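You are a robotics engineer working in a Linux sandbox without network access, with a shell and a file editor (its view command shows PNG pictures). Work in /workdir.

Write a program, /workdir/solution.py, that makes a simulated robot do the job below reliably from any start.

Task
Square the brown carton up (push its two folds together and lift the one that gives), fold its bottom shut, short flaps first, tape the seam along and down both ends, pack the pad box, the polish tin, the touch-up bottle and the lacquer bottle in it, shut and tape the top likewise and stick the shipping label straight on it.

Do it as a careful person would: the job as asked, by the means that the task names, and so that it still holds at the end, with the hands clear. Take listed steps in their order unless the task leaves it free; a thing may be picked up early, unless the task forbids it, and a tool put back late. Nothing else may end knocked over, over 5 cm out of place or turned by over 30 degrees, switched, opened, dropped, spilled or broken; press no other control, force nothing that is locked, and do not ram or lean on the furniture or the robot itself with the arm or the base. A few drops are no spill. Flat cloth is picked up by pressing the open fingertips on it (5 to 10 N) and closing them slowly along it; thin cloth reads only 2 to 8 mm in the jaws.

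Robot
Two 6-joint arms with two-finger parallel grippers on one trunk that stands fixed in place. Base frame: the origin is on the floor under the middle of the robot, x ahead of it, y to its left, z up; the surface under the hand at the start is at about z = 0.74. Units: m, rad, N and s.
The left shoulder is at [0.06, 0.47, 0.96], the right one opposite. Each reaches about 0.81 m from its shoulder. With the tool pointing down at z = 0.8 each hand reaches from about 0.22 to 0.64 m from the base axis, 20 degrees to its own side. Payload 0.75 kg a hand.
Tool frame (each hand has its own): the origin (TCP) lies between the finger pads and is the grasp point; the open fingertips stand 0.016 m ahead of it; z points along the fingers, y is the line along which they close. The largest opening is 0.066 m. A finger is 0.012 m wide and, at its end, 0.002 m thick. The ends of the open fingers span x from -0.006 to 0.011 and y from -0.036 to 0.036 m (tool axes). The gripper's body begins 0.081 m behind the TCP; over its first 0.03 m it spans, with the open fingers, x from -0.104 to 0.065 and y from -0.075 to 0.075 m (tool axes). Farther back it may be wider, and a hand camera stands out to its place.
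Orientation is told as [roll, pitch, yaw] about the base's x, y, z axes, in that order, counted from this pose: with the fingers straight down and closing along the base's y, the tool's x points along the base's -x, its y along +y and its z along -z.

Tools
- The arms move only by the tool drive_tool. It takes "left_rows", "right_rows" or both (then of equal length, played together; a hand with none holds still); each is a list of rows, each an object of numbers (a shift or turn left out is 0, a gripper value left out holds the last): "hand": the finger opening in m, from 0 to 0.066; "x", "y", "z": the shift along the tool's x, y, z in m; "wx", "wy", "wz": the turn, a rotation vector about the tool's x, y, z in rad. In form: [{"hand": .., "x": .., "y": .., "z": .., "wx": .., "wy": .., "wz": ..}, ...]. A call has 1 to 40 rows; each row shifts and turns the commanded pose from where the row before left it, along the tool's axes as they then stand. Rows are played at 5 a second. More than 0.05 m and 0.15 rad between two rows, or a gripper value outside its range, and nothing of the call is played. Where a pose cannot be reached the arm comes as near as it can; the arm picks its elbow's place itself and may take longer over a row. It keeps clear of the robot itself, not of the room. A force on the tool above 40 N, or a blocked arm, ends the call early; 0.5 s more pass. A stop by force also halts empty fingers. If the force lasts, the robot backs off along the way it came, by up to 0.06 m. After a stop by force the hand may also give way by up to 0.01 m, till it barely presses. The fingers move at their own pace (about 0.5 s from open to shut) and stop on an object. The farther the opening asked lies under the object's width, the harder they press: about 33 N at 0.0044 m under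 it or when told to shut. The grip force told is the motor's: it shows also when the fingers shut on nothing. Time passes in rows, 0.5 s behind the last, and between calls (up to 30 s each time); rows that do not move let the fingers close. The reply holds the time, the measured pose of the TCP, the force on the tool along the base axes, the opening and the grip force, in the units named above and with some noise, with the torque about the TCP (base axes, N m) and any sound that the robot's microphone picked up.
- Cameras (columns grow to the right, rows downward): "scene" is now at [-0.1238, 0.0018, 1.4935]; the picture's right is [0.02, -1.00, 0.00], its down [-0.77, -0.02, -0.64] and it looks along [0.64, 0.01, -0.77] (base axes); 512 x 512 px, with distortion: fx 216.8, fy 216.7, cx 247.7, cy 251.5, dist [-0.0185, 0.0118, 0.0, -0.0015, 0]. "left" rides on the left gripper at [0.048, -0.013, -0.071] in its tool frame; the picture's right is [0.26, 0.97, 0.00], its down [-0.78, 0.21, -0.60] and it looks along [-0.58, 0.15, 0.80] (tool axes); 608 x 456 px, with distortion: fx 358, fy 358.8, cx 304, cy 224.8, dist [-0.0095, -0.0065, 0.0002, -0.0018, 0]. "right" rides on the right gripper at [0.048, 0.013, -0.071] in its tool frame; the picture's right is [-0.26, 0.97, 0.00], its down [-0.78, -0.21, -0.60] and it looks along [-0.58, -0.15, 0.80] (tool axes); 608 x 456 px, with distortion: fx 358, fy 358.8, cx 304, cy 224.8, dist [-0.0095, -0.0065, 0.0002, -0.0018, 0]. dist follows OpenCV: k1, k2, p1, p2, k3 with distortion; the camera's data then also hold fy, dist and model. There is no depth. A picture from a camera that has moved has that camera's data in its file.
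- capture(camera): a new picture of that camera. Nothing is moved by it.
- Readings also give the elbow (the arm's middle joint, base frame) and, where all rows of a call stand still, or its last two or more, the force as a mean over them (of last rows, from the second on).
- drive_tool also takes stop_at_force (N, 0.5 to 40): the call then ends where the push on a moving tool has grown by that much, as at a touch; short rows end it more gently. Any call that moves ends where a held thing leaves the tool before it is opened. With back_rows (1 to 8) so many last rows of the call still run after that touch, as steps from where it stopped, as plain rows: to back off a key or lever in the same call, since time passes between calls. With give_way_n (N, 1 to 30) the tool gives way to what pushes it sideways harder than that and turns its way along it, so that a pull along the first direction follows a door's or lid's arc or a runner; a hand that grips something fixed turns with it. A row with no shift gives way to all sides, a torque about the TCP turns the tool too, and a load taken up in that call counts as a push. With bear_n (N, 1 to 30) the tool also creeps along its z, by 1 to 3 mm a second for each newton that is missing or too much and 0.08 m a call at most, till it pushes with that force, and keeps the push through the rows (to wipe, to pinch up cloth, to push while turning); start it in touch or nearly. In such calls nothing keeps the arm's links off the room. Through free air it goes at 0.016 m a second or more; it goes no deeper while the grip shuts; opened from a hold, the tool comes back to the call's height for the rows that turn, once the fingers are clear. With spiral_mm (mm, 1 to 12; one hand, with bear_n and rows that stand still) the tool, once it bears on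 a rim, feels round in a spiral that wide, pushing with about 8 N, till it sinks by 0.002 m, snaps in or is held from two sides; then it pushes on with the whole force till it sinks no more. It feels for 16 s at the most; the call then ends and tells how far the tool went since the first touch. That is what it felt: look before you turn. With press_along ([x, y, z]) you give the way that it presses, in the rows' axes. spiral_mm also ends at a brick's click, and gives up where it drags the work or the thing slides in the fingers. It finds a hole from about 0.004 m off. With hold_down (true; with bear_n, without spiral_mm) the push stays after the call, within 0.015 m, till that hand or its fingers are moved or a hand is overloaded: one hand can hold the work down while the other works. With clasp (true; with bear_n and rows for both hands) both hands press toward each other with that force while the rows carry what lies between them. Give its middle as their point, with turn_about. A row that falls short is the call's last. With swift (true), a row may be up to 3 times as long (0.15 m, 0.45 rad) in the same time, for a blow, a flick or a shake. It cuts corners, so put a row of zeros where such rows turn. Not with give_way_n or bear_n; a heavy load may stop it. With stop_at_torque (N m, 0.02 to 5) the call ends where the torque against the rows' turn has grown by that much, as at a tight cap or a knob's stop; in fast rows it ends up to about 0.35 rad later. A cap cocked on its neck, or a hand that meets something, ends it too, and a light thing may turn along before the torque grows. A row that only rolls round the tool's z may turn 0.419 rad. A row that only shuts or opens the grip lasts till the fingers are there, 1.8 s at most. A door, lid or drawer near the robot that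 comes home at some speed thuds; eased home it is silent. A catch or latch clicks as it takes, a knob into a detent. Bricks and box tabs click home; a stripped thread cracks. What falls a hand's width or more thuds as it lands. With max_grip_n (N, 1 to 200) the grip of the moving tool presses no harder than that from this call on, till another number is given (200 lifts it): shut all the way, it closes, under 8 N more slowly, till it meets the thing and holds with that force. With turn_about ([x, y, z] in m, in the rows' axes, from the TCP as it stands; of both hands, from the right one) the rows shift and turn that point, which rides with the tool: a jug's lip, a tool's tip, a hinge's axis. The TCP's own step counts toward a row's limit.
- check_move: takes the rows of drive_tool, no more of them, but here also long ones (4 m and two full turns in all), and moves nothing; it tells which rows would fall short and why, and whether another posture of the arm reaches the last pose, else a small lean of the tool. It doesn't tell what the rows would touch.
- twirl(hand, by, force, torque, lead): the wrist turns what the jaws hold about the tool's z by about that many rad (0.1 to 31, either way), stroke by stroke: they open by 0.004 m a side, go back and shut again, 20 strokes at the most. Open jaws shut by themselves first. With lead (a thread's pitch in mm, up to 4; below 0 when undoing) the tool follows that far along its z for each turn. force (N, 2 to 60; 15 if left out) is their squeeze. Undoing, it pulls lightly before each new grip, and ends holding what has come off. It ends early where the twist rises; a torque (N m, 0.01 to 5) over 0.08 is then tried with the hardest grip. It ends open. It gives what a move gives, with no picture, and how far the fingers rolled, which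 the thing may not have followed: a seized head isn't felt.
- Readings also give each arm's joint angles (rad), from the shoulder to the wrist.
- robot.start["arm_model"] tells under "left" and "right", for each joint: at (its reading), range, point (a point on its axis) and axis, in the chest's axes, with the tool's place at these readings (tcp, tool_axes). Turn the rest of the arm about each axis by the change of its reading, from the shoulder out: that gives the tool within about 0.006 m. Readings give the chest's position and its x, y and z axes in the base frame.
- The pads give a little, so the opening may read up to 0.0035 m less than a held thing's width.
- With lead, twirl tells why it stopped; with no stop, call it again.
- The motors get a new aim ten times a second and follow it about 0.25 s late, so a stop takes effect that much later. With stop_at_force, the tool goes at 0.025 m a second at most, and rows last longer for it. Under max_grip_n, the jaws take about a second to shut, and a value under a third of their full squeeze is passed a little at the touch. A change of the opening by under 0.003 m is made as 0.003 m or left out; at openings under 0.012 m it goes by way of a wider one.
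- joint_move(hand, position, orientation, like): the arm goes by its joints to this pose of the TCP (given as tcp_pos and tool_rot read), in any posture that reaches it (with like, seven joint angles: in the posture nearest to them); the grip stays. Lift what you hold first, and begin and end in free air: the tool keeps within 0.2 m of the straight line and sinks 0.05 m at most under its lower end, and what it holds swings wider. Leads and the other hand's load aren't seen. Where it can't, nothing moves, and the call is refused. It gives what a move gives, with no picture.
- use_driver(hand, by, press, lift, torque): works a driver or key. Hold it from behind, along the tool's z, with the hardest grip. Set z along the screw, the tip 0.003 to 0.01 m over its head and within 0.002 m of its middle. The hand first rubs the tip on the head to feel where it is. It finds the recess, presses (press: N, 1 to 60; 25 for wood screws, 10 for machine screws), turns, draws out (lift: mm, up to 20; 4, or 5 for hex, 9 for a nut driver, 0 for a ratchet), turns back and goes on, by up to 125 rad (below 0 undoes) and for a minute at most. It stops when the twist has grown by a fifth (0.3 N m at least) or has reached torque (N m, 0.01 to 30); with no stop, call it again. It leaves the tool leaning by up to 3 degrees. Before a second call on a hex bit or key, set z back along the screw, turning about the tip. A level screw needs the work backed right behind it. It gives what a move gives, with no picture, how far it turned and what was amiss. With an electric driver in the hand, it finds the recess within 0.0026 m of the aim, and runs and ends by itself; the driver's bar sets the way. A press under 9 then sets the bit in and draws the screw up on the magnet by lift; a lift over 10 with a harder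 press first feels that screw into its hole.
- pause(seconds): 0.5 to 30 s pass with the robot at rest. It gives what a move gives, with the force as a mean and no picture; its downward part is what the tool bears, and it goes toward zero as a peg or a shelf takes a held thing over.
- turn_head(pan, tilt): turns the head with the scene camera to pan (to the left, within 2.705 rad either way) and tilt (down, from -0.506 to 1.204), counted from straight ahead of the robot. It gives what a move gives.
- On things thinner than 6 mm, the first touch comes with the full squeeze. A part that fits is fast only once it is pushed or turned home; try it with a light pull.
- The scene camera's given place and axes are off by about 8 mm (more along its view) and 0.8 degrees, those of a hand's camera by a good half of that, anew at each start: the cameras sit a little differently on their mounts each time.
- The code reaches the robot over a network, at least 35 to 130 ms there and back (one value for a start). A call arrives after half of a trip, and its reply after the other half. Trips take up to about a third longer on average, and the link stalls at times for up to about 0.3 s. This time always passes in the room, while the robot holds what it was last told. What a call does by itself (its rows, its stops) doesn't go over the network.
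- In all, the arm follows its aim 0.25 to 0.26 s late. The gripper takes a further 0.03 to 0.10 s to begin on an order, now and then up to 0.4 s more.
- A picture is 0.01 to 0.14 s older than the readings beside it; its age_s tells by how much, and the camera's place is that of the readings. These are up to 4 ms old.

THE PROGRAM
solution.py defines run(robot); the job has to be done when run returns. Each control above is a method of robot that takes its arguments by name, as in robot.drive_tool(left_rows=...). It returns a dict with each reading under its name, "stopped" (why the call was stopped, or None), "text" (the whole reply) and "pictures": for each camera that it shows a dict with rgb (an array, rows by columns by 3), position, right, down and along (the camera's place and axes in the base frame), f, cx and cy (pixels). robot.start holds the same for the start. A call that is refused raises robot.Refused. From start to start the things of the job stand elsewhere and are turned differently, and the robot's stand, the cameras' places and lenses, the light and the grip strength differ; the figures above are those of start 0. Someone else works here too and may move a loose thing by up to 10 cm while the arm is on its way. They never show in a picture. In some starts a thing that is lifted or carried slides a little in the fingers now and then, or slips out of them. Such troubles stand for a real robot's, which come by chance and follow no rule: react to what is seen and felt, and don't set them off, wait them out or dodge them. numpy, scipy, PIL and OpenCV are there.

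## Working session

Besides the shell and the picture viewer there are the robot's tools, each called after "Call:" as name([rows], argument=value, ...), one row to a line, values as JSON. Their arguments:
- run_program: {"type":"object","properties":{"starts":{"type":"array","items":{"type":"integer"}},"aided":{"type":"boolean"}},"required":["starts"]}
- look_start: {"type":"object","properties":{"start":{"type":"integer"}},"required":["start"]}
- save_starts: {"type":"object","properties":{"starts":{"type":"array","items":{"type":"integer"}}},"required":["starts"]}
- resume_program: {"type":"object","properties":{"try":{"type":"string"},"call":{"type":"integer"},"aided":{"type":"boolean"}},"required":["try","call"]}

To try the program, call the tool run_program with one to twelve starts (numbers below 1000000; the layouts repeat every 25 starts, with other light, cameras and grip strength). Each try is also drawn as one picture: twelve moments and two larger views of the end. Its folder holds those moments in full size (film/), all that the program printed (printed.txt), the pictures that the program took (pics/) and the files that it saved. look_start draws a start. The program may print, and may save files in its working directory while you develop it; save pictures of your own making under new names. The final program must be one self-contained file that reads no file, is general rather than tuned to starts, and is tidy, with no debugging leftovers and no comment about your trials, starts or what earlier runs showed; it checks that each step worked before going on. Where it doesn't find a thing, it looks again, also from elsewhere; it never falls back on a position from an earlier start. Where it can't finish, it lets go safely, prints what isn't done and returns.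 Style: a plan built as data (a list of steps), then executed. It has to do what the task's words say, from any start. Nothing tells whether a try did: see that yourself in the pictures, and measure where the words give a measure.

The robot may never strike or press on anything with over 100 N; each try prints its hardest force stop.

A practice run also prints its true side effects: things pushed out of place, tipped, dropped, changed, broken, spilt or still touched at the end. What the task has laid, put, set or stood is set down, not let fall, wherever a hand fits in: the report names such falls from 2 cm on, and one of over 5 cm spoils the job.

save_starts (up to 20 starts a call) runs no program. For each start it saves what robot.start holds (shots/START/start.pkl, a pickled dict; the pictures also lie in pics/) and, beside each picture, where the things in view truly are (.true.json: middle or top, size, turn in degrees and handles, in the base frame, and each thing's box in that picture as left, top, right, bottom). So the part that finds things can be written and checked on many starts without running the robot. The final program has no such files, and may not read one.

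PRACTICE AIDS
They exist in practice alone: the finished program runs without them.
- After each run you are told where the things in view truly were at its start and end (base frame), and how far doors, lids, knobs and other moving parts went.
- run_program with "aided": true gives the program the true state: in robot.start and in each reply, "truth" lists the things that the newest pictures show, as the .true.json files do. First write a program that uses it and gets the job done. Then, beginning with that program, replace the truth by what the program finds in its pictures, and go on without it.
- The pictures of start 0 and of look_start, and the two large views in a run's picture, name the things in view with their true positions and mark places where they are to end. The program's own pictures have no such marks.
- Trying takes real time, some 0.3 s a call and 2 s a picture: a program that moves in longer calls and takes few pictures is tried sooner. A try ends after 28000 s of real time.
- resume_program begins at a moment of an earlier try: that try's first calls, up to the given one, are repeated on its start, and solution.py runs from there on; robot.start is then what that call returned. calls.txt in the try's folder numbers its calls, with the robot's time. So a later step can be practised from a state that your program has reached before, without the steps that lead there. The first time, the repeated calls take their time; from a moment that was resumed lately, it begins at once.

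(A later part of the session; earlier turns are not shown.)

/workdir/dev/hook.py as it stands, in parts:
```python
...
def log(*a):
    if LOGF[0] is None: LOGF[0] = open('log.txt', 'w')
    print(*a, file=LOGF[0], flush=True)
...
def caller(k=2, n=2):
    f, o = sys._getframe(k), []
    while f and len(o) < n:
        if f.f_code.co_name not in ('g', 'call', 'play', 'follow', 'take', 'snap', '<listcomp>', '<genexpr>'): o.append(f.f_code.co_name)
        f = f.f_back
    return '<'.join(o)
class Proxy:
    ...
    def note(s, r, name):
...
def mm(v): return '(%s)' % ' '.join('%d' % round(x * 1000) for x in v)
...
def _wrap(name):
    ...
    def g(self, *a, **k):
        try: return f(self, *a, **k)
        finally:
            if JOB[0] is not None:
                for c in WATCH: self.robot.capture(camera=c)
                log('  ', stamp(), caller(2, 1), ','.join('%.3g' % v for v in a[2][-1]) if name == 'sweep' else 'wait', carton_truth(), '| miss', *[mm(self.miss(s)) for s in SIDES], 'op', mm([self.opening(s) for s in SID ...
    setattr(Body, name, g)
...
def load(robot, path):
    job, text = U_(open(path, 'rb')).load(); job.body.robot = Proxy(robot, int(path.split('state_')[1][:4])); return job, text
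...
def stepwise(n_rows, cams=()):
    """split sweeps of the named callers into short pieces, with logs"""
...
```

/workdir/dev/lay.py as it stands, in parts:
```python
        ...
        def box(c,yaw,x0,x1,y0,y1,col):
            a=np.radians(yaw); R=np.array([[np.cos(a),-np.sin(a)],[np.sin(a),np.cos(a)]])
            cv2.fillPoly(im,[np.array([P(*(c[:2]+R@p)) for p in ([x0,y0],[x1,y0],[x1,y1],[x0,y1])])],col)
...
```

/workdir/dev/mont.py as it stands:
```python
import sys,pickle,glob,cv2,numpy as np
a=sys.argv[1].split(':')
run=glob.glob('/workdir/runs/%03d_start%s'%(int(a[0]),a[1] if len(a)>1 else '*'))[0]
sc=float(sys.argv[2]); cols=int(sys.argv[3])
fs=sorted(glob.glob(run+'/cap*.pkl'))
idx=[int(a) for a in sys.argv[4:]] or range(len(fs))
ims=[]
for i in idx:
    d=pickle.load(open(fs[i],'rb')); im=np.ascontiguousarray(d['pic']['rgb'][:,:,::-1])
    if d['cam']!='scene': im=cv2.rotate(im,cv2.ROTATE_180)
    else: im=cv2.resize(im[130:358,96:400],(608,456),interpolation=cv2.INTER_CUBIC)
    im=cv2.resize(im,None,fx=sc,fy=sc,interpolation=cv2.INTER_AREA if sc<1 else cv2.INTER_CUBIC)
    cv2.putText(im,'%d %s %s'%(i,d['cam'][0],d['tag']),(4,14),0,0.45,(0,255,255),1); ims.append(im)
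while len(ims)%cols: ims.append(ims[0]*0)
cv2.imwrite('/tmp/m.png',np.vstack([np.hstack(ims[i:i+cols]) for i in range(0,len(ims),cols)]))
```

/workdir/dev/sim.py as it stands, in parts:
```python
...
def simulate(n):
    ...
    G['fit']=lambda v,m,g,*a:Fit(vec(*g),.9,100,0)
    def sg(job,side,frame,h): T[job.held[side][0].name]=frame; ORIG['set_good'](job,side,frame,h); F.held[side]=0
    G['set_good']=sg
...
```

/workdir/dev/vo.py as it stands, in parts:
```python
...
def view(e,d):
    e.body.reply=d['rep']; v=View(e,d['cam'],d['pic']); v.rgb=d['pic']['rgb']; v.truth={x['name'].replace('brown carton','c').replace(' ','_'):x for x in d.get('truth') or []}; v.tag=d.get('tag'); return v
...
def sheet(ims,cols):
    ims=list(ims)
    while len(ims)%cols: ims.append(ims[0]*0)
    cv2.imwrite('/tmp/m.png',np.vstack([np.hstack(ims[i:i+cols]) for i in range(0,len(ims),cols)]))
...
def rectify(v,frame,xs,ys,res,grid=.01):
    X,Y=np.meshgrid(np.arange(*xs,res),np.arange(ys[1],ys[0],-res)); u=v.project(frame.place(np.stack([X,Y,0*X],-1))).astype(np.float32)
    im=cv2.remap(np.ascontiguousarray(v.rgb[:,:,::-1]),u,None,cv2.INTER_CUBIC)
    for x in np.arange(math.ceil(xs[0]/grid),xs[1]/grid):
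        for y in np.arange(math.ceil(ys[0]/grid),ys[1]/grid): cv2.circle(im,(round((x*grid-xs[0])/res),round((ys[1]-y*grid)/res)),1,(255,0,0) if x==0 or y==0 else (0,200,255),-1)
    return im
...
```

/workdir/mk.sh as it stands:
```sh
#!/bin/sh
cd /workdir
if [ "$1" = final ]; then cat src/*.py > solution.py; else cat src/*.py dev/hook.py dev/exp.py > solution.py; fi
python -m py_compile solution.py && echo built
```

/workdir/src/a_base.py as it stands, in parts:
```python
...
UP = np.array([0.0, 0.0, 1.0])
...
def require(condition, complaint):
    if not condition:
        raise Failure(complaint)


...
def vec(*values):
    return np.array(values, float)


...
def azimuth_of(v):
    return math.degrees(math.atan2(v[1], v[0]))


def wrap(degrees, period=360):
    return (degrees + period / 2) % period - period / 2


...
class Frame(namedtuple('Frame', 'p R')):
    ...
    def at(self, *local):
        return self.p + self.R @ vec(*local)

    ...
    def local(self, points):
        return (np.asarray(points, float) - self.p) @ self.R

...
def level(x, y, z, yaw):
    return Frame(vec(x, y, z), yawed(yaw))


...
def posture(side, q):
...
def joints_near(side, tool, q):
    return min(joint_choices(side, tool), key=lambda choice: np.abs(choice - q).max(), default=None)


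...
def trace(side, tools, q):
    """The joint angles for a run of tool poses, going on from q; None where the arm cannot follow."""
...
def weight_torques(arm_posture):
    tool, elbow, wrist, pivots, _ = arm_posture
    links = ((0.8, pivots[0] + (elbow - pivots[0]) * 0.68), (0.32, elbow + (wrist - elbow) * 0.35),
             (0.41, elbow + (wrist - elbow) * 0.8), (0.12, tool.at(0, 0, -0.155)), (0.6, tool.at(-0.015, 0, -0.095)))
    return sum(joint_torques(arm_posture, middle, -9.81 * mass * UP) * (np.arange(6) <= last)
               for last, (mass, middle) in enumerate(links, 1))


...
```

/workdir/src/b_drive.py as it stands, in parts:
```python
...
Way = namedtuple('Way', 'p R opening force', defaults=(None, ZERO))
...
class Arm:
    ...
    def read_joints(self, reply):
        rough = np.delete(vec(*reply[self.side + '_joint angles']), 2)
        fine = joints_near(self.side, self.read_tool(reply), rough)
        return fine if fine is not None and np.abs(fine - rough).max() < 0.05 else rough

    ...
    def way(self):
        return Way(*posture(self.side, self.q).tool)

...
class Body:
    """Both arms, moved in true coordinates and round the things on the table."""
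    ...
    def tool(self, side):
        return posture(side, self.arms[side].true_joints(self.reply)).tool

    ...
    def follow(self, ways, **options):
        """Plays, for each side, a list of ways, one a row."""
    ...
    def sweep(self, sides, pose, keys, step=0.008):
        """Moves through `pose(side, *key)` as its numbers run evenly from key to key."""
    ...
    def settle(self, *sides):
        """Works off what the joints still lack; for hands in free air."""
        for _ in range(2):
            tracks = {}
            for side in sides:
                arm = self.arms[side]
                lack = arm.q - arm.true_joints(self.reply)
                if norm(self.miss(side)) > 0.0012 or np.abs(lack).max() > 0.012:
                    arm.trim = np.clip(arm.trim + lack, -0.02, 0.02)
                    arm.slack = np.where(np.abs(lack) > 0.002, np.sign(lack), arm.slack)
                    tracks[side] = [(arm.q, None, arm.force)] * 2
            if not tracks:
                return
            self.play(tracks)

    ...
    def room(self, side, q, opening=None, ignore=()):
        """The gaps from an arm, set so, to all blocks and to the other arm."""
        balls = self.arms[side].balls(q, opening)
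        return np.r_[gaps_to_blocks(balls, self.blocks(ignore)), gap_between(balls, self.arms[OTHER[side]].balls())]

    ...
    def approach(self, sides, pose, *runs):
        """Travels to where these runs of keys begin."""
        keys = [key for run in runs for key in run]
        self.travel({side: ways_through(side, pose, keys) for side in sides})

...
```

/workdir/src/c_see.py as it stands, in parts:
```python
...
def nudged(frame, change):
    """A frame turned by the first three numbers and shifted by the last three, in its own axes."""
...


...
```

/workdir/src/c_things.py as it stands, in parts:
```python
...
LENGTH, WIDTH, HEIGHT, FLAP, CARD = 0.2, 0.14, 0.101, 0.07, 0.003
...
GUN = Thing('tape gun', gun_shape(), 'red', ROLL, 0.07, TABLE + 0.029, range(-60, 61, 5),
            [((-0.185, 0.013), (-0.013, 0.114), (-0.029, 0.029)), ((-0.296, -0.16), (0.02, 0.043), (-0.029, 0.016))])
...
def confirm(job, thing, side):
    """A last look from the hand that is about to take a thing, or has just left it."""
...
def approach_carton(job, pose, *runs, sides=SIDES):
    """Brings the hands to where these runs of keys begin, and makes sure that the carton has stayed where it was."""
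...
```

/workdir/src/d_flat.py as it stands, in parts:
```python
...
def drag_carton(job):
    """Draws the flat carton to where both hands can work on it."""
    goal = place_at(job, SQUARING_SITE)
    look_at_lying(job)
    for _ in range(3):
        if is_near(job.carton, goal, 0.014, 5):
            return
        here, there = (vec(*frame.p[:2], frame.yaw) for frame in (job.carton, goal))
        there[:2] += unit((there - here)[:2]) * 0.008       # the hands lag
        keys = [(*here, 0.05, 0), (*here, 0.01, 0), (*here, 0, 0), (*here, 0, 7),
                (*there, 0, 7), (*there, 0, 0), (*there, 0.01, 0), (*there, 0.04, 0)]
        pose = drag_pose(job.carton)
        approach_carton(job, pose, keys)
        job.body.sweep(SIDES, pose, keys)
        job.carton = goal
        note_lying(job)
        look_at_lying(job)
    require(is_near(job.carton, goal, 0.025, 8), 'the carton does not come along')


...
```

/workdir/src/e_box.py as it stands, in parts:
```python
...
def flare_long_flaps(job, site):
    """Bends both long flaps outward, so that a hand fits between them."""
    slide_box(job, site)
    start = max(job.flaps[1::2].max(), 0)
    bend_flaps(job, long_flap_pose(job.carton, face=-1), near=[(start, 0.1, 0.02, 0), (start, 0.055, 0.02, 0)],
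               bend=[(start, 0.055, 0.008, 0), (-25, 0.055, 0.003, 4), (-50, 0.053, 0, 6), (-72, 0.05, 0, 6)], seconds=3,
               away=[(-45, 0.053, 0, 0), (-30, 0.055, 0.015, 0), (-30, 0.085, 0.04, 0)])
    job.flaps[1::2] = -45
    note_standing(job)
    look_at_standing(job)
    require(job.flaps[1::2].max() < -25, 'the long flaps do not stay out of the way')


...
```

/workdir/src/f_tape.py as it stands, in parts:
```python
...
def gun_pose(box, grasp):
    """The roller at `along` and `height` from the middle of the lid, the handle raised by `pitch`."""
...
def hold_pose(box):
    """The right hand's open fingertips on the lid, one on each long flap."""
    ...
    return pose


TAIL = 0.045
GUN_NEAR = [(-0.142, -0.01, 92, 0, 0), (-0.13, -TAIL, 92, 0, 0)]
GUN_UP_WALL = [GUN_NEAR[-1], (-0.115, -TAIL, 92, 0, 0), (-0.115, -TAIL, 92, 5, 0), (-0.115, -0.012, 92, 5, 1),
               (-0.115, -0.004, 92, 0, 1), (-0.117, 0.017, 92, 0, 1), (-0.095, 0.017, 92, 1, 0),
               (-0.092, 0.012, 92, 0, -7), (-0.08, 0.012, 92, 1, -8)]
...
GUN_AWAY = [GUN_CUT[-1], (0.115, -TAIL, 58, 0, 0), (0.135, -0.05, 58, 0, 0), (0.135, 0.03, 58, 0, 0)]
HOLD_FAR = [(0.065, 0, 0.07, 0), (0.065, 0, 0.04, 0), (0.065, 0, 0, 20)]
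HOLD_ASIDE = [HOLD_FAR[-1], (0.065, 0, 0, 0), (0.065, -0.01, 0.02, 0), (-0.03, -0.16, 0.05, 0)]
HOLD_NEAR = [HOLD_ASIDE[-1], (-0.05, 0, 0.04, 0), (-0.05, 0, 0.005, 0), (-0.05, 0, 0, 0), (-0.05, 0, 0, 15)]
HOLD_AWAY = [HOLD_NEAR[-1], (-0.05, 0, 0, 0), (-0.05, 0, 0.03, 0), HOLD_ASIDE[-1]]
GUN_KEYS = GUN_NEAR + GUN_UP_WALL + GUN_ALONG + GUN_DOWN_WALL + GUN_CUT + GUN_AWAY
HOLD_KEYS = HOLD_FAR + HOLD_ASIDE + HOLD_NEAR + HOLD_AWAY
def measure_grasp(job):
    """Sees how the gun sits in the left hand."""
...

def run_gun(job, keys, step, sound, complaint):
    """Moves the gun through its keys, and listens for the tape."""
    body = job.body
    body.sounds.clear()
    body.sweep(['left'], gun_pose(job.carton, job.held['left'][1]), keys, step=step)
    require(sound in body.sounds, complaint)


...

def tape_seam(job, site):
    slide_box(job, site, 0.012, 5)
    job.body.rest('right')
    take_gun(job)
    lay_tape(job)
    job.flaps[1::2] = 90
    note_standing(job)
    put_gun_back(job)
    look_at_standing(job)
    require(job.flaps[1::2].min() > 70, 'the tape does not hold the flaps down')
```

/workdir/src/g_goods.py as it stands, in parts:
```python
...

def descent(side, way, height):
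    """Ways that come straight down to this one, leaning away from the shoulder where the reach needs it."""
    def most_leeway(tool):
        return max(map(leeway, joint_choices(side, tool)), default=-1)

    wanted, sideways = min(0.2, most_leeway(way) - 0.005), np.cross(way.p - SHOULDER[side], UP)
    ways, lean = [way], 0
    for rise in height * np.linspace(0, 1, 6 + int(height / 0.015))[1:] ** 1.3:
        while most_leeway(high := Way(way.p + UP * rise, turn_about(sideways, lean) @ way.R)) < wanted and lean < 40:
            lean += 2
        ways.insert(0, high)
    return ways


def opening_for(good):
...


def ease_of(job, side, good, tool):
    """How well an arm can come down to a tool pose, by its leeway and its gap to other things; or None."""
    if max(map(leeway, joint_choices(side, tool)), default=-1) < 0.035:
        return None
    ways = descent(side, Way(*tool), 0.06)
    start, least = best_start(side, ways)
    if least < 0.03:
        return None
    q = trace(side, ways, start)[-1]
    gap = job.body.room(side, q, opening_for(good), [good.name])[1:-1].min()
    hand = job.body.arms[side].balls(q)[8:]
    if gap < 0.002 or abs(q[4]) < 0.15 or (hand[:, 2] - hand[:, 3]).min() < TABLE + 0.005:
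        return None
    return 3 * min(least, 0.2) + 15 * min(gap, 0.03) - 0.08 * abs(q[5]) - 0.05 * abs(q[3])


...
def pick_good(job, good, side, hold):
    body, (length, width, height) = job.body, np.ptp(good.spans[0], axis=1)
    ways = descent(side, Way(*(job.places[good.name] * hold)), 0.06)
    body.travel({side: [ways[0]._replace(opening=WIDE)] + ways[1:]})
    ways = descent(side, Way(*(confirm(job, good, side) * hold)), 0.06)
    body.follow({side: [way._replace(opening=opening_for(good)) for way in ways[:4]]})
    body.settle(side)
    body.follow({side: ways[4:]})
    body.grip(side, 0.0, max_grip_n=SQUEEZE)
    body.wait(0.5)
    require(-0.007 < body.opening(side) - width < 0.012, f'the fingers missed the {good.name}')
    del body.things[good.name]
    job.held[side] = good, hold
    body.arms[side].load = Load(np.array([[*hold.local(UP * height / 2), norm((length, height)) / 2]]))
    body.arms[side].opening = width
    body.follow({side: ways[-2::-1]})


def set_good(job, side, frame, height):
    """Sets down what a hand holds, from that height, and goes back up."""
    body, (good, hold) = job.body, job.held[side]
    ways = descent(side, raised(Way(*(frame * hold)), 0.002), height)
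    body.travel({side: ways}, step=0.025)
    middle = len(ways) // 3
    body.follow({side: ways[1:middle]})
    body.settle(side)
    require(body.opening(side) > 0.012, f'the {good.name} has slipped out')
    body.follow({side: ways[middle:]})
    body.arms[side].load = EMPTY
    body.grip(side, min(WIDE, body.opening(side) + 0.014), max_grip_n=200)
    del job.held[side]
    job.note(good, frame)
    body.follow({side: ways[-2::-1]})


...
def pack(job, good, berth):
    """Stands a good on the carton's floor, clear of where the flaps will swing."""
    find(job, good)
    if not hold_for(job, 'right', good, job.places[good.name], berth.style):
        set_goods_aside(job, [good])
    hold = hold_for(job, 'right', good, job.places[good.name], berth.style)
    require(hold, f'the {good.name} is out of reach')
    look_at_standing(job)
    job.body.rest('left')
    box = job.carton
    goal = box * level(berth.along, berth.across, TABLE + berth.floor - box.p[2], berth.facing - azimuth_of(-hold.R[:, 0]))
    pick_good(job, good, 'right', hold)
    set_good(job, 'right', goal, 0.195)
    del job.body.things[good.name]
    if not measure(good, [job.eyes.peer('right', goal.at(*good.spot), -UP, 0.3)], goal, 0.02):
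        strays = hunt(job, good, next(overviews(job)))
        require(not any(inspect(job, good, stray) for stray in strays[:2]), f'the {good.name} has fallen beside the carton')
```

```bash
cd /workdir && cat >> dev/hook.py <<'E'
def true_box():
    t = JOB[0].body.robot.seen; T = JOB[0].body.robot.T; job = JOB[0]
    if 'c_left_wall' in T and 'c_right_wall' in T:
        a, b = vec(*T['c_left_wall']['centre']), vec(*T['c_right_wall']['centre']); yaw = job.carton.yaw + wrap(azimuth_of(a - b) - job.carton.yaw, 180)
        job.true_box = level(*((a + b) / 2)[:2], job.carton.p[2], yaw)
    return getattr(job, 'true_box', None)
def roller_truth():
    job = JOB[0]; t = job.body.robot.T.get('red_tape_gun'); box = true_box()
    if not t or not box or 'left' not in job.held or job.held['left'][0] is not GUN or 'handles' not in t: return ''
    mine = job.body.tool('left') * job.held['left'][1].inverse
    def res(v):
        g = nudged(mine, v); return np.r_[(g.at(-.1415, .0505, 0) - t['centre']) / .0005, (g.at(-.2345, .0335, 0) - t['handles'][0]) / .0005, (np.degrees(np.arccos(g.R[2, 2])) - t['tilt']) / .5, v[:3] / .05]
    g = nudged(mine, least_squares(res, np.zeros(6)).x); L = box.inverse * g
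    return 'ROLLER %s pitch %d roll %d yaw %d | mine %s' % (mm(L.p - UP * CARD), np.degrees(np.arctan2(-L.R[2, 0], -L.R[0, 0])), np.degrees(np.arcsin(L.R[2, 2])), np.degrees(np.arcsin(L.R[0, 2])), mm(job.carton.local(mine.p) - UP * CARD))
E
sed -i "s/'op', mm(\[self.opening(s) for s in SIDES\]))/'op', mm([self.opening(s) for s in SIDES]), roller_truth())/" dev/hook.py
python - <<'E'
def sub(f,a,b,n=1):
    s=open('src/'+f).read(); assert s.count(a)>=1,(f,a); open('src/'+f,'w').write(s.replace(a,b) if n==0 else s.replace(a,b,n))
sub('e_box.py',"(-25, 0.055, 0.003, 4), (-50, 0.053, 0, 6), (-72, 0.05, 0, 6)], seconds=3,\n               away=[(-45, 0.053, 0, 0),","(-25, 0.052, 0.003, 4), (-50, 0.046, 0, 5.5), (-75, 0.041, 0, 6)], seconds=3,\n               away=[(-45, 0.047, 0, 0),")
sub('g_goods.py','''def descent(side, way, height):
    """Ways that come straight down to this one, leaning away from the shoulder where the reach needs it."""''','''def descent(side, way, height, slant=0.0):
    """Ways that come down to this one, leaning away from the shoulder where the reach needs it.

    With a slant they come from behind the fingers, so that the hand's camera has the goal in view.
    """''')
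sub('g_goods.py',"    ways, lean = [way], 0\n","    ways, lean, back = [way], 0, UP - slant * way.R[:, 2] * (1, 1, 0)\n")
sub('g_goods.py',"Way(way.p + UP * rise, turn_about","Way(way.p + back * rise, turn_about")
sub('g_goods.py',"ways = descent(side, Way(*(job.places[good.name] * hold)), 0.06)","ways = descent(side, Way(*(job.places[good.name] * hold)), 0.06, 1)")
sub('g_goods.py',"ways = descent(side, Way(*(confirm(job, good, side) * hold)), 0.06)","ways = descent(side, Way(*(confirm(job, good, side) * hold)), 0.06, 1)")
sub('g_goods.py',"ways = descent(side, Way(*tool), 0.06)","ways = descent(side, Way(*tool), 0.06, 1)")
sub('g_goods.py',"    q = trace(side, ways, start)[-1]\n    gap = job.body.room(side, q, opening_for(good), [good.name])[1:-1].min()\n","    track = trace(side, ways, start)\n    gap = min(job.body.room(side, q, opening_for(good), [good.name])[1:-1].min() for q in track[::-4])\n    q = track[-1]\n")
sub('g_goods.py',"""    body.follow({side: ways[-2::-1]})


def set_good(job, side, frame, height):""","""    body.follow({side: descent(side, ways[-1], 0.05)[-2::-1]})


def set_good(job, side, frame, height, slant=1):""")
sub('g_goods.py',"""    job.note(good, frame)
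    body.follow({side: ways[-2::-1]})""","""    job.note(good, frame)
    body.follow({side: descent(side, ways[-1], height, slant)[-2::-1]})""")
sub('g_goods.py',"set_good(job, 'right', goal, 0.195)","set_good(job, 'right', goal, 0.195, slant=0)")
E
cat > dev/exp.py <<'E'
RESUME = (71, 7, 534); TRIES = 1; UNTIL = "tape the top"
SPLIT = ['run_gun']; stepwise(5, ['scene']); EXTRA[0] = lambda: roller_truth() + ' ' + ''.join(x[0] for x in JOB[0].body.sounds)
E
export OMP_NUM_THREADS=1 OPENBLAS_NUM_THREADS=1; timeout 570 python dev/sim.py 0 3 8 10 16 17 2>&1 | cut -c1-200; ./mk.sh
```

```text
multiprocessing.pool.RemoteTraceback: 
"""
Traceback (most recent call last):
  File "/workdir/dev/sim.py", line 51, in simulate
    try: st.action(job,*st.arguments)
         ~~~~~~~~~^^^^^^^^^^^^^^^^^^^
  File "/workdir/src/g_goods.py", line 181, in pack
    set_good(job, 'right', goal, 0.195, slant=0)
    ~~~~~~~~^^^^^^^^^^^^^^^^^^^^^^^^^^^^^^^^^^^^
TypeError: simulate.<locals>.sg() got an unexpected keyword argument 'slant'
"""

The above exception was the direct cause of the following exception:

Traceback (most recent call last):
  File "/workdir/dev/sim.py", line 60, in <module>
    for r in p.imap(simulate,[int(a) for a in sys.argv[1:]] or range(25)): print(r,flush=True)
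             ~~~~~~^^^^^^^^^^^^^^^^^^^^^^^^^^^^^^^^^^^^^^^^^^^^^^^^^^^^^^
TypeError: simulate.<locals>.sg() got an unexpected keyword argument 'slant'
built
```

```bash
cd /workdir && sed -i "s/def sg(job,side,frame,h): /def sg(job,side,frame,h,**k): /; s/ORIG\['set_good'\](job,side,frame,h)/ORIG['set_good'](job,side,frame,h,**k)/" dev/sim.py; export OMP_NUM_THREADS=1 OPENBLAS_NUM_THREADS=1; timeout 570 python dev/sim.py 0 3 8 10 16 17 2>&1 | cut -c1-200
```

```text
 0 t=1256 cpu=12 tou:r9 pol:r9 pad:r19 lac:r39 pinch25/0  | 19stick_labe/l/label=1
 3 t=1343 cpu=13 pol:r29 tou:l19 tou:r19 pad:l12 pad:r29 lac:l39 lac:r19 pinch25/0  | 19stick_labe/l/label=1
 8 t=1284 cpu=12 pad:r39 tou:r9 pol:r29 lac:l39 lac:r9 pinch25/0  | 19stick_labe/l/label=1
10 t=1296 cpu=13 pad:r7 tou:r9 lac:r9 pol:l19 pol:r9 pinch25/0  | 2set_goods_/l/label=3 19stick_labe/l/label=1
16 t=1299 cpu=13 pad:r0 tou:r29 lac:r39 pol:l39 pol:r19 pinch25/0  | 2set_goods_/l/label=3 19stick_labe/l/label=1
17 t=1297 cpu=13 pol:r9 tou:r9 lac:r59 pad:l42 pad:r0 pinch25/0  | 19stick_labe/l/label=1
```

Call:
resume_program(try="071_start7", call=534, aided=true)

```text
start 7: the program ran to its end; ended at 1280 s after 91 calls; force stops 0; side effects: none; picture: runs/073_start7/film.png
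truly, at the start (base frame, m): pad box middle [0.614, -0.124, 0.754], turned 127.0 degrees; brown carton inside top [0.23, 0.119, 0.813], turned -59.0 degrees; polish tin middle [0.425, -0.23, 0.753], turned 91.0 degrees; touch-up bottle middle [0.42, -0.125, 0.777], turned 38.0 degrees; lacquer bottle middle [0.625, 0.095, 0.777], turned -42.0 degrees; shipping label middle [0.523, 0.243, 0.815], turned -67.0 degrees; brown carton left top flap middle [0.324, 0.21, 0.748], turned to 0.0 degrees (shut 90.0, open 0.0); brown carton front top flap middle [0.343, 0.186, 0.742], turned to 0.0 degrees (shut 90.0, open 0.0); brown carton back wall middle [0.34, 0.022, 0.751], turned to 178.0 degrees (shut 90.0, open 0.0); brown carton back bottom flap middle [0.266, -0.022, 0.751], turned to 0.0 degrees (shut 90.0, open 0.0); brown carton left wall middle [0.253, 0.168, 0.748], turned to 2.0 degrees (shut 90.0, open 0.0); brown carton back top flap middle [0.414, 0.066, 0.751], turned to 0.0 degrees (shut 90.0, open 0.0); label feeder middle [0.558, 0.258, 0.777], turned -67.0 degrees; brown carton left bottom flap middle [0.183, 0.126, 0.748], turned to 0.0 degrees (shut 90.0, open 0.0); red tape gun middle [0.408, 0.432, 0.769], turned 6.0 degrees; carton leaflet middle [0.775, 0.068, 0.873], turned -91.0 degrees
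truly, at the end (base frame, m): shipping label middle [0.523, 0.243, 0.815], turned -67.0 degrees; red tape gun middle [0.41, 0.439, 0.769], turned 5.0 degrees; label feeder middle [0.558, 0.258, 0.777], turned -67.0 degrees; brown carton back wall middle [0.286, 0.056, 0.792], turned to 92.3 degrees (shut 90.0, open 0.0); brown carton back top flap middle [0.312, 0.031, 0.843], turned to 90.3 degrees (shut 90.0, open 0.0); brown carton front top flap middle [0.368, -0.015, 0.843], turned to 90.3 degrees (shut 90.0, open 0.0); brown carton right top flap middle [0.293, -0.039, 0.839], turned to 90.0 degrees (shut 90.0, open 0.0); brown carton right wall middle [0.27, -0.066, 0.792], turned to 87.7 degrees (shut 90.0, open 0.0)
truly, parts that move: brown carton left top flap turns from 90 (shut) to 0 (open) degrees: 0 at the start, 0 to 148.6 on the way, 90 at the end; brown carton front top flap turns from 90 (shut) to 0 (open) degrees: 0 at the start, -79.4 to 90.3 on the way, 90.3 at the end; brown carton back wall turns from 90 (shut) to 0 (open) degrees: 178 at the start, 45 to 178 on the way, 92.3 at the end; brown carton back bottom flap turns from 90 (shut) to 0 (open) degrees: 0 at the start, -80.8 to 90.4 on the way, 90 at the end; brown carton left wall turns from 90 (shut) to 0 (open) degrees: 2 at the start, 2 to 135 on the way, 87.7 at the end; brown carton back top flap turns from 90 (shut) to 0 (open) degrees: 0 at the start, -80.3 to 90.3 on the way, 90.3 at the end; brown carton left bottom flap turns from 90 (shut) to 0 (open) degrees: 0 at the start, 0 to 148.3 on the way, 89.7 at the end; brown carton right top flap turns from 90 (shut) to 0 (open) degrees: 88.6 at the start, 88.6 to 90 on the way, 90 at the end
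Trying to tape the top: the tape does not take on the far end.
Not done: tape the top
```

```bash
cd /workdir
grep -E "ROLLER" runs/073_start7/log.txt | sed -E 's/.*(#[0-9]+) c[0-9]+ .*ROLLER/\1/' | uniq -f1 | cut -c1-120
```

```text
#553 (402 140 -45) pitch 130 roll 48 yaw 29 | mine (403 142 -50)
#562 (-129 2 -48) pitch 91 roll 0 yaw 0 | mine (-131 3 -50)
#566 (-130 -1 -37) pitch 90 roll 0 yaw 0 | mine (-132 -3 -39)
#568 (-114 -2 -40) pitch 89 roll 0 yaw 0 | mine (-112 -2 -42) r
#570 (-115 -1 -20) pitch 88 roll 0 yaw 0 | mine (-108 -2 -20) rr
#572 (-113 0 3) pitch 90 roll 0 yaw 0 | mine (-111 0 2) rr
#574 (-111 -2 18) pitch 90 roll 0 yaw 0 | mine (-111 -2 18) rr
#576 (-91 -2 17) pitch 90 roll 0 yaw 1 | mine (-89 -3 16) rr
#578 (-80 3 11) pitch 90 roll 0 yaw -1 | mine (-78 0 10) rrr
#578 (-80 3 11) pitch 90 roll 0 yaw -1 | mine (-78 0 10)
#579 (-80 3 11) pitch 89 roll 0 yaw 0 | mine (-78 1 11)
#581 (-63 3 11) pitch 86 roll 0 yaw 0 | mine (-61 1 11) 
#583 (-48 5 11) pitch 81 roll 0 yaw 0 | mine (-46 1 11) 
#585 (-35 1 11) pitch 77 roll 0 yaw 0 | mine (-32 0 10) 
#587 (-19 1 12) pitch 72 roll 0 yaw 0 | mine (-16 -1 10) 
#589 (-3 2 12) pitch 68 roll 0 yaw 0 | mine (0 -2 10) 
#591 (13 0 12) pitch 64 roll -1 yaw 1 | mine (15 -1 10) s
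#593 (26 -2 11) pitch 59 roll -1 yaw 0 | mine (29 -3 10) s
#595 (41 1 12) pitch 55 roll -1 yaw 0 | mine (43 -2 10) sr
#597 (55 0 11) pitch 50 roll -1 yaw 0 | mine (58 -2 10) srr
#599 (70 0 12) pitch 46 roll -1 yaw 0 | mine (74 -3 10) srrr
#601 (87 1 12) pitch 42 roll -1 yaw 0 | mine (91 -4 10) srrrr
#603 (102 2 10) pitch 39 roll -1 yaw 0 | mine (104 -2 9) srrrr
#603 (102 2 10) pitch 39 roll -1 yaw 0 | mine (104 -2 9)
#604 (113 -1 1) pitch 41 roll -3 yaw 0 | mine (115 -2 0)
#606 (122 2 -2) pitch 39 roll -2 yaw 0 | mine (122 0 -2) 
#608 (136 0 9) pitch 35 roll -2 yaw 0 | mine (138 -4 8) 
#610 (133 -5 -8) pitch 35 roll -2 yaw 0 | mine (135 -7 -9) 
#612 (116 0 -20) pitch 35 roll -1 yaw 1 | mine (115 -2 -18) 
#614 (117 -2 -43) pitch 36 roll -1 yaw 0 | mine (115 -4 -41) 
#614 (117 -2 -43) pitch 36 roll -1 yaw 0 | mine (115 -4 -41)
```

```bash
cd /workdir && python - <<'E'
import pickle,glob,numpy as np
for f in sorted(glob.glob('runs/073_start7/cap*.pkl')):
    d=pickle.load(open(f,'rb'))
    if 566<d['n']<616:
        t={x['name'].replace('brown carton ',''):x for x in d['truth']}
        print(d['n'],[t.get(k+' top flap',{}).get('now') for k in('front','back','left','right')],d['rep']['left_ft_force'],d['rep']['left_opening'])
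E
python dev/mont.py 73 0.6 3 $(python - <<'E'
import pickle,glob
fs=sorted(glob.glob('/workdir/runs/073_start7/cap*.pkl'))
print(*[i for i,f in enumerate(fs) if pickle.load(open(f,'rb'))['n'] in (578,589,603)])
E
)
```

```text
568 [90.3, 90.3, 90.0, 90.0] [0.1, -21.0, -6.1] 0.0218
570 [90.3, 90.3, 90.0, 90.0] [-3.3, -5.6, -12.2] 0.0221
572 [90.3, 90.3, 90.0, 90.0] [1.1, -2.4, -10.8] 0.0218
574 [90.3, 90.3, 90.0, 90.0] [4.1, -17.3, -4.2] 0.0218
576 [90.3, 90.3, 90.0, 90.0] [4.9, -24.2, 1.4] 0.0218
578 [90.3, 90.3, 90.0, 90.0] [4.8, -21.6, 2.2] 0.0218
581 [90.3, 90.3, 90.0, 90.0] [6.3, -18.8, 2.0] 0.0218
583 [90.3, 90.3, 90.0, 90.0] [6.3, -16.9, 1.0] 0.0218
585 [90.3, 90.3, 90.0, 90.0] [8.1, -15.3, 0.6] 0.0218
587 [90.3, 90.3, 90.0, 90.0] [9.2, -14.4, 1.1] 0.0218
589 [90.3, 90.3, 90.0, 90.0] [7.7, -10.9, -3.3] 0.0218
591 [90.3, 90.3, 90.0, 90.0] [7.0, -8.9, -1.1] 0.0218
593 [90.3, 90.3, 90.0, 90.0] [-0.4, -1.8, 2.7] 0.0218
595 [90.3, 90.3, 90.0, 90.0] [-3.8, 0.8, 2.2] 0.0218
597 [90.3, 90.3, 90.0, 90.0] [-12.5, 4.0, -1.7] 0.0218
599 [90.3, 90.3, 90.0, 90.0] [-11.2, 3.1, -0.8] 0.0218
601 [90.3, 90.3, 90.0, 90.0] [-12.4, 3.3, -0.3] 0.0218
603 [90.3, 90.3, 90.0, 90.0] [-11.9, 3.4, 0.0] 0.0218
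606 [90.3, 90.3, 90.0, 90.0] [-13.9, 2.1, -3.0] 0.0218
608 [90.3, 90.3, 90.0, 90.0] [-15.0, 1.9, -4.4] 0.0218
610 [90.3, 90.3, 90.0, 90.0] [3.1, 0.7, 0.6] 0.0218
612 [90.3, 90.3, 90.0, 90.0] [3.9, 4.2, 0.9] 0.0218
614 [90.3, 90.3, 90.0, 90.0] [3.8, 1.9, 1.3] 0.0218
```

```bash
cd /workdir && cat > dev/exp.py <<'E'
RESUME = (71, 7, 534); TRIES = 1; UNTIL = "tape the top"
def lay_tape(job):
    body, hold = job.body, hold_pose(job.carton)
    approach_carton(job, gun_pose(job.carton, job.held['left'][1]), GUN_KEYS, sides=['left'])
    gun = gun_pose(job.carton, measure_grasp(job))
    body.sweep(['left'], gun, GUN_NEAR)
    body.settle('left')
    body.approach(['right'], hold, HOLD_KEYS)
    body.sweep(['right'], hold, HOLD_FAR, step=0.005)
    run_gun(job, GUN_UP_WALL, 0.005, 'rip', 'the tape does not take on the near end')
    body.sweep(['right'], hold, HOLD_ASIDE, step=0.015)
    last = [GUN_UP_WALL[-1]]
    def go(*keys):
        body.sounds.clear(); body.sweep(['left'], gun, last + list(keys), step=0.005); last[0] = keys[-1]
        log('XX', keys[-1], roller_truth(), body.reply['left_ft_force'], body.sounds)
    def top(s, f, pen=0): return (s, .012 - pen, np.interp(s, (-.08, 0, .088), (92, 62, 38)), 1, -f)
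    go(top(-.06, 8)); go(top(-.045, 8)); go(top(-.045, 10)); go(top(-.045, 12)); go(top(-.045, 14)); go(top(-.06, 14)); go(top(-.08, 14)); go(top(-.06, 14)); go(top(-.04, 12)); go(top(-.02, 12))
    go(top(0, 10)); go(top(.02, 8)); go(top(.04, 6)); go(top(.06, 4)); go(top(.06, 8)); go(top(.08, 8))
    body.sweep(['right'], hold, HOLD_NEAR, step=0.012)
    go((0.1, 0.012, 35, 1, -6), (0.112, 0.01, 35, 2, 0), (0.12, 0.004, 35, 0, 0), (0.12, -0.012, 35, 0, -1)); go((0.115, -0.012, 35, -5, -1)); go((0.115, -0.012, 35, -7, -1)); go((0.115, -0.012, 35, -9, -1))
    go((0.115, -0.025, 35, -9, -1)); go((0.115, -0.04, 35, -9, -1)); go((0.115, -0.05, 35, -9, -1)); go((0.115, -0.05, 45, -5, -1)); go((0.115, -0.05, 58, -5, -1))
    go(*GUN_AWAY[1:])
    body.sweep(['right'], hold, HOLD_AWAY, step=0.015)
E
./mk.sh
```

```text
built
```

Call:
resume_program(try="071_start7", call=534, aided=true)

```text
start 7: the program ran to its end; ended at 1297 s after 72 calls; force stops 0; side effects: none; picture: runs/074_start7/film.png
truly, at the start (base frame, m): pad box middle [0.614, -0.124, 0.754], turned 127.0 degrees; brown carton inside top [0.23, 0.119, 0.813], turned -59.0 degrees; polish tin middle [0.425, -0.23, 0.753], turned 91.0 degrees; touch-up bottle middle [0.42, -0.125, 0.777], turned 38.0 degrees; lacquer bottle middle [0.625, 0.095, 0.777], turned -42.0 degrees; shipping label middle [0.523, 0.243, 0.815], turned -67.0 degrees; brown carton left top flap middle [0.324, 0.21, 0.748], turned to 0.0 degrees (shut 90.0, open 0.0); brown carton front top flap middle [0.343, 0.186, 0.742], turned to 0.0 degrees (shut 90.0, open 0.0); brown carton back wall middle [0.34, 0.022, 0.751], turned to 178.0 degrees (shut 90.0, open 0.0); brown carton back bottom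 flap middle [0.266, -0.022, 0.751], turned to 0.0 degrees (shut 90.0, open 0.0); brown carton left wall middle [0.253, 0.168, 0.748], turned to 2.0 degrees (shut 90.0, open 0.0); brown carton back top flap middle [0.414, 0.066, 0.751], turned to 0.0 degrees (shut 90.0, open 0.0); label feeder middle [0.558, 0.258, 0.777], turned -67.0 degrees; brown carton left bottom flap middle [0.183, 0.126, 0.748], turned to 0.0 degrees (shut 90.0, open 0.0); red tape gun middle [0.408, 0.432, 0.769], turned 6.0 degrees; carton leaflet middle [0.775, 0.068, 0.873], turned -91.0 degrees
truly, at the end (base frame, m): brown carton middle [0.394, -0.038, 0.792], turned -134.0 degrees; shipping label middle [0.523, 0.243, 0.815], turned -67.0 degrees; brown carton right top flap middle [0.293, -0.038, 0.839], turned to 89.8 degrees (shut 90.0, open 0.0); brown carton back top flap middle [0.312, 0.032, 0.843], turned to 90.1 degrees (shut 90.0, open 0.0); brown carton left top flap middle [0.387, 0.056, 0.839], turned to 90.0 degrees (shut 90.0, open 0.0); brown carton front top flap middle [0.368, -0.014, 0.843], turned to 90.1 degrees (shut 90.0, open 0.0); brown carton right wall middle [0.27, -0.064, 0.792], turned to 87.7 degrees (shut 90.0, open 0.0); brown carton back wall middle [0.286, 0.057, 0.792], turned to 92.3 degrees (shut 90.0, open 0.0); brown carton left wall middle [0.41, 0.083, 0.792], turned to 87.7 degrees (shut 90.0, open 0.0); brown carton front bottom flap middle [0.368, -0.014, 0.742], turned to 90.0 degrees (shut 90.0, open 0.0); label feeder middle [0.558, 0.258, 0.777], turned -67.0 degrees; red tape gun middle [0.414, 0.439, 0.769], turned 5.0 degrees
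truly, parts that move: brown carton left top flap turns from 90 (shut) to 0 (open) degrees: 0 at the start, 0 to 90 on the way, 90 at the end; brown carton front top flap turns from 90 (shut) to 0 (open) degrees: 0 at the start, 0 to 90.3 on the way, 90.1 at the end; brown carton back wall turns from 90 (shut) to 0 (open) degrees: 178 at the start, 92.3 to 178 on the way, 92.3 at the end; brown carton back bottom flap turns from 90 (shut) to 0 (open) degrees: 0 at the start, 0 to 90.1 on the way, 90 at the end; brown carton left wall turns from 90 (shut) to 0 (open) degrees: 2 at the start, 2 to 87.7 on the way, 87.7 at the end; brown carton back top flap turns from 90 (shut) to 0 (open) degrees: 0 at the start, 0 to 90.3 on the way, 90.1 at the end; brown carton left bottom flap turns from 90 (shut) to 0 (open) degrees: 0 at the start, 0 to 89.7 on the way, 89.7 at the end; brown carton right top flap turns from 90 (shut) to 0 (open) degrees: 88.6 at the start, 88.6 to 90.1 on the way, 89.8 at the end
done
```

```bash
cd /workdir && grep -E "^XX|heard.*run_gun" runs/074_start7/log.txt | sed -E "s/np.float64\(([0-9]+)[.0-9]*\)/\1/; s/roll -?[0-9]+ yaw -?[0-9]+ \| //; s/ROLLER //" | cut -c1-140
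```

```text
   > #567 heard: rip, rip | sweep<run_gun
XX (-0.06, 0.012, 84, 1, -8) (-53 1 11) pitch 83 mine (-51 1 10) [6.7, -17.6, 0.4] []
XX (-0.045, 0.012, 78, 1, -8) (-36 3 11) pitch 78 mine (-35 1 10) [8.3, -16.1, 1.7] []
XX (-0.045, 0.012, 78, 1, -10) (-36 4 11) pitch 78 mine (-34 1 10) [7.9, -14.9, 2.1] []
XX (-0.045, 0.012, 78, 1, -12) (-33 6 11) pitch 78 mine (-33 3 10) [3.7, -6.1, -2.2] ['rip']
XX (-0.045, 0.012, 78, 1, -14) (-33 6 11) pitch 78 mine (-33 3 10) [5.3, -10.8, 4.4] []
XX (-0.06, 0.012, 84, 1, -14) (-40 7 12) pitch 85 mine (-43 2 10) [-3.6, 12.1, 0.0] []
XX (-0.08, 0.012, 92, 1, -14) (-61 5 12) pitch 93 mine (-65 1 9) [-2.4, 15.2, -1.4] ['rip']
XX (-0.06, 0.012, 84, 1, -14) (-52 8 12) pitch 84 mine (-55 4 10) [4.9, -16.2, 3.6] []
XX (-0.04, 0.012, 77, 1, -12) (-26 5 11) pitch 78 mine (-31 1 10) [6.6, -14.6, 4.1] ['rip', 'rip']
XX (-0.02, 0.012, 69, 1, -12) (-5 6 11) pitch 71 mine (-8 1 10) [8.1, -9.7, 1.9] ['rip']
XX (0, 0.012, 62, 1, -10) (22 4 11) pitch 65 mine (18 0 11) [5.0, -6.0, 1.2] ['rip']
XX (0.02, 0.012, 56, 1, -8) (35 3 12) pitch 58 mine (33 -3 11) [-0.6, -1.2, 3.1] ['rip']
XX (0.04, 0.012, 51, 1, -6) (52 3 12) pitch 52 mine (51 -2 11) [-10.7, 5.0, -2.6] ['rip', 'rip']
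XX (0.06, 0.012, 45, 1, -4) (74 3 12) pitch 47 mine (72 -3 11) [-13.1, 4.3, -2.2] []
XX (0.06, 0.012, 45, 1, -8) (75 3 11) pitch 47 mine (73 -4 11) [-8.0, 3.8, 1.1] ['rip']
XX (0.08, 0.012, 40, 1, -8) (94 4 11) pitch 41 mine (94 -2 10) [-12.1, 1.3, 0.1] ['rip']
XX (0.12, -0.012, 35, 0, -1) (129 4 -9) pitch 35 mine (129 -4 -11) [1.4, 0.0, 1.3] []
XX (0.115, -0.012, 35, -5, -1) (116 5 -16) pitch 35 mine (113 0 -15) [12.0, 1.6, -7.3] []
XX (0.115, -0.012, 35, -7, -1) (117 5 -19) pitch 37 mine (111 0 -14) [19.1, 2.5, -7.8] ['rip']
XX (0.115, -0.012, 35, -9, -1) (115 8 -22) pitch 39 mine (104 2 -12) [5.8, 3.9, -9.2] []
XX (0.115, -0.025, 35, -9, -1) (116 7 -30) pitch 39 mine (103 3 -17) [-1.9, 6.8, -0.2] []
XX (0.115, -0.04, 35, -9, -1) (117 6 -42) pitch 39 mine (103 0 -30) [4.6, 5.8, 1.3] ['rip']
XX (0.115, -0.05, 35, -9, -1) (117 6 -53) pitch 39 mine (103 1 -40) [6.4, 4.0, 0.1] []
XX (0.115, -0.05, 45, -5, -1) (117 3 -52) pitch 49 mine (102 -2 -43) [18.5, -2.1, -8.5] ['snap', 'rip', 'snap']
XX (0.115, -0.05, 58, -5, -1) (124 4 -50) pitch 62 mine (105 -3 -44) [16.5, -3.7, -6.7] []
XX (0.135, 0.03, 58, 0, 0) (157 2 27) pitch 63 mine (141 -2 32) [2.0, -1.3, -11.6] []
```

```bash
cd /workdir
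cat > dev/lid.py <<'E'
# rectified views of the lid and end walls from the last hand pictures of a run: RUN START [cap idx..]
import sys; a=sys.argv[1:]; exec(open('/workdir/dev/vo.py').read()); import io
class U_(pickle.Unpickler):
    def persistent_load(s,n): return globals()[n]
d=glob.glob('/workdir/runs/%03d_start%s'%(int(a[0]),a[1]))[0]; C=sorted(glob.glob(d+'/cap*.pkl')); ims=[]
for i in [int(x) for x in a[2:]] or (-2,-1):
    c=pickle.load(open(C[i],'rb')); f=[f for f in sorted(glob.glob(d+'/state*')) if int(f.split('state_')[1][:4])>=c['n']][0]; job,_=U_(open(f,'rb')).load()
    v=view(job.eyes,c); ims.append(rectify(v,job.carton*level(0,0,CARD,0),(-.16,.16),(-.09,.09),.0006,.1))
sheet(ims,2)
E
python dev/lid.py 74 7
```

```text
(no output)
```

View /tmp/m.png

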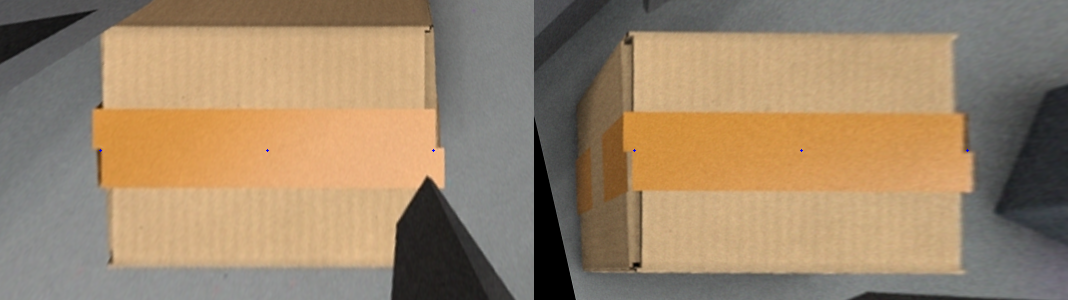

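```bash
cd /workdir && python - <<'E'
def sub(f,a,b,n=1):
    s=open('src/'+f).read(); assert s.count(a)>=1,(f,a); open('src/'+f,'w').write(s.replace(a,b) if n==0 else s.replace(a,b,n))
def between(f,a,b,new):
    s=open('src/'+f).read(); i=s.index(a); j=s.index(b,i); open('src/'+f,'w').write(s[:i]+new+s[j:])
between('f_tape.py','TAIL = 0.045','HOLD_FAR =','''TAIL = 0.043
GUN_NEAR = [(-0.142, -0.01, 92, 0, 0), (-0.13, -TAIL, 92, 0, 0)]
GUN_UP_WALL = [(-0.118, -TAIL, 92, 0, 0), (-0.115, -TAIL, 92, 5.5, 0), (-0.115, -0.012, 92, 5.5, 1)]
GUN_OVER_EDGE = [GUN_UP_WALL[-1], (-0.115, -0.004, 92, 0, 1), (-0.117, 0.017, 92, 0, 1), (-0.097, 0.017, 92, 1, 0)]
GUN_ONTO_LID = [GUN_OVER_EDGE[-1], (-0.097, 0.012, 92, 0, -14), (-0.075, 0.012, 90, 0, -14)]
GUN_ALONG = [(along, 0.012, np.interp(along, (-0.075, 0, 0.085), (90, 64, 39)), 0, np.interp(along, (-0.04, 0.085), (-14, -9)))
             for along in np.linspace(-0.075, 0.085, 8)]
GUN_OFF_LID = [GUN_ALONG[-1], (0.1, 0.012, 35, 1, -6), (0.112, 0.01, 35, 2, 0), (0.121, 0.005, 35, 1, 0), (0.121, -0.011, 35, 0, -1)]
GUN_DOWN_WALL = [GUN_OFF_LID[-1], (0.115, -0.011, 35, -6.5, -1), (0.115, -TAIL + 0.003, 35, -6.5, -1)]
GUN_CUT = [GUN_DOWN_WALL[-1], (0.115, -TAIL, 58, -5, 0), (0.115, -TAIL, 58, 0, 0), (0.135, -TAIL, 58, 0, 0), (0.135, 0.03, 58, 0, 0)]
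''')
sub('f_tape.py',"GUN_KEYS = GUN_NEAR + GUN_UP_WALL + GUN_ALONG + GUN_DOWN_WALL + GUN_CUT + GUN_AWAY","GUN_KEYS = GUN_NEAR + GUN_OVER_EDGE + GUN_ALONG + GUN_OFF_LID + GUN_CUT")
between('f_tape.py','def run_gun(','def tape_seam','''def press_tape(body, gun, keys, complaint):
    """Rolls the gun from key to key. Where no tape is heard to come off, it goes over that stretch again, pressing harder."""
    silent = 0
    for first, last in itertools.pairwise(vec(*key) for key in keys):
        body.sounds.clear()
        body.sweep(['left'], gun, [first, last], step=0.005)
        for gain in (1.2, 1.45):
            if 'rip' not in body.sounds:
                harder = (1, 1, 1, gain, gain)
                body.sweep(['left'], gun, [last, first * harder, last * harder], step=0.005)
        silent += 'rip' not in body.sounds
    require(silent <= len(keys) // 3 - 1 + (keys is GUN_ONTO_LID), complaint)


def lay_tape(job):
    """One strip: up the near end wall, along the seam and down the far one, while the right hand holds the lid."""
    body, hold = job.body, hold_pose(job.carton)
    approach_carton(job, gun_pose(job.carton, job.held['left'][1]), GUN_KEYS, sides=['left'])
    gun = gun_pose(job.carton, measure_grasp(job))
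    body.sweep(['left'], gun, GUN_NEAR)
    body.settle('left')
    body.approach(['right'], hold, HOLD_KEYS)
    body.sweep(['right'], hold, HOLD_FAR, step=0.005)
    body.sweep(['left'], gun, [GUN_NEAR[-1], GUN_UP_WALL[0]], step=0.005)
    press_tape(body, gun, GUN_UP_WALL, 'the tape does not take on the near end')
    body.sweep(['left'], gun, GUN_OVER_EDGE, step=0.005)
    press_tape(body, gun, GUN_ONTO_LID, 'the tape does not take on the lid')
    body.sweep(['right'], hold, HOLD_ASIDE, step=0.015)
    press_tape(body, gun, GUN_ALONG, 'the tape does not run along the seam')
    body.sweep(['right'], hold, HOLD_NEAR, step=0.012)
    body.sweep(['left'], gun, GUN_OFF_LID, step=0.005)
    press_tape(body, gun, GUN_DOWN_WALL, 'the tape does not take on the far end')
    body.sweep(['left'], gun, GUN_CUT, step=0.006)
    require('snap' in body.sounds, 'the tape is not cut')
    body.sweep(['right'], hold, HOLD_AWAY, step=0.015)


''')
sub('f_tape.py',"def press_tape(body, gun, keys, complaint):","def press_tape(body, gun, keys):")
sub('f_tape.py','''pressing harder."""
    silent = 0''','''pressing harder.

    Returns how many stretches stayed silent.
    """
    silent = 0''')
sub('f_tape.py',"    require(silent <= len(keys) // 3 - 1 + (keys is GUN_ONTO_LID), complaint)","    return silent")
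sub('f_tape.py',"press_tape(body, gun, GUN_UP_WALL, 'the tape does not take on the near end')","require(press_tape(body, gun, GUN_UP_WALL) == 0, 'the tape does not take on the near end')")
sub('f_tape.py',"press_tape(body, gun, GUN_ONTO_LID, 'the tape does not take on the lid')","require(press_tape(body, gun, GUN_ONTO_LID) < 2, 'the tape does not take on the lid')")
sub('f_tape.py',"press_tape(body, gun, GUN_ALONG, 'the tape does not run along the seam')","require(press_tape(body, gun, GUN_ALONG) < 2, 'the tape does not run along the seam')")
sub('f_tape.py',"press_tape(body, gun, GUN_DOWN_WALL, 'the tape does not take on the far end')","require(press_tape(body, gun, GUN_DOWN_WALL) == 0, 'the tape does not take on the far end')")
sub('b_drive.py','''        for _ in range(2):
            tracks = {}''','''        for _ in range(3):
            tracks = {}''')
sub('b_drive.py','''                    arm.trim = np.clip(arm.trim + lack, -0.02, 0.02)
                    arm.slack = np.where(np.abs(lack) > 0.002, np.sign(lack), arm.slack)''','''                    slack = np.where(np.abs(lack) > 0.002, np.sign(lack), arm.slack)
                    arm.trim = np.clip(arm.trim + lack * (slack * arm.slack > 0), -0.02, 0.02)
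                    arm.slack = slack''')
E
cat >> dev/hook.py <<'E'
LAGS = []
_take = Body.take
def take(self, reply):
    _take(self, reply)
    for s, a in self.arms.items():
        if a.aim_known:
            aim = joints_near(s, a.aim, a.q - a.offset)
            if aim is not None: LAGS.append(dict(n=self.robot.n, side=s, who=caller(2, 2), aim=aim, read=a.read_joints(reply), q=a.q - a.offset, slack=a.slack.copy(), trim=a.trim.copy(), force=a.force, mass=a.load.mass, w=weight_torques(posture(s, a.q))))
Body.take = take
_save = save
def save(job, text): _save(job, text); pickle.dump(LAGS, open('lags.pkl', 'wb'))
E
echo "TRIES = 2" > dev/exp.py; export OMP_NUM_THREADS=1 OPENBLAS_NUM_THREADS=1; timeout 570 python dev/sim.py 0 18 2>&1 | cut -c1-200; ./mk.sh
```

```text
 0 t=1289 cpu=12 tou:r9 pol:r9 pad:r19 lac:r39 pinch25/0  | 19stick_labe/l/label=1
18 t=1278 cpu=12 pad:r0 tou:r9 lac:r9 pol:r9 pinch32/-12  | 19stick_labe/l/label=0
built
```

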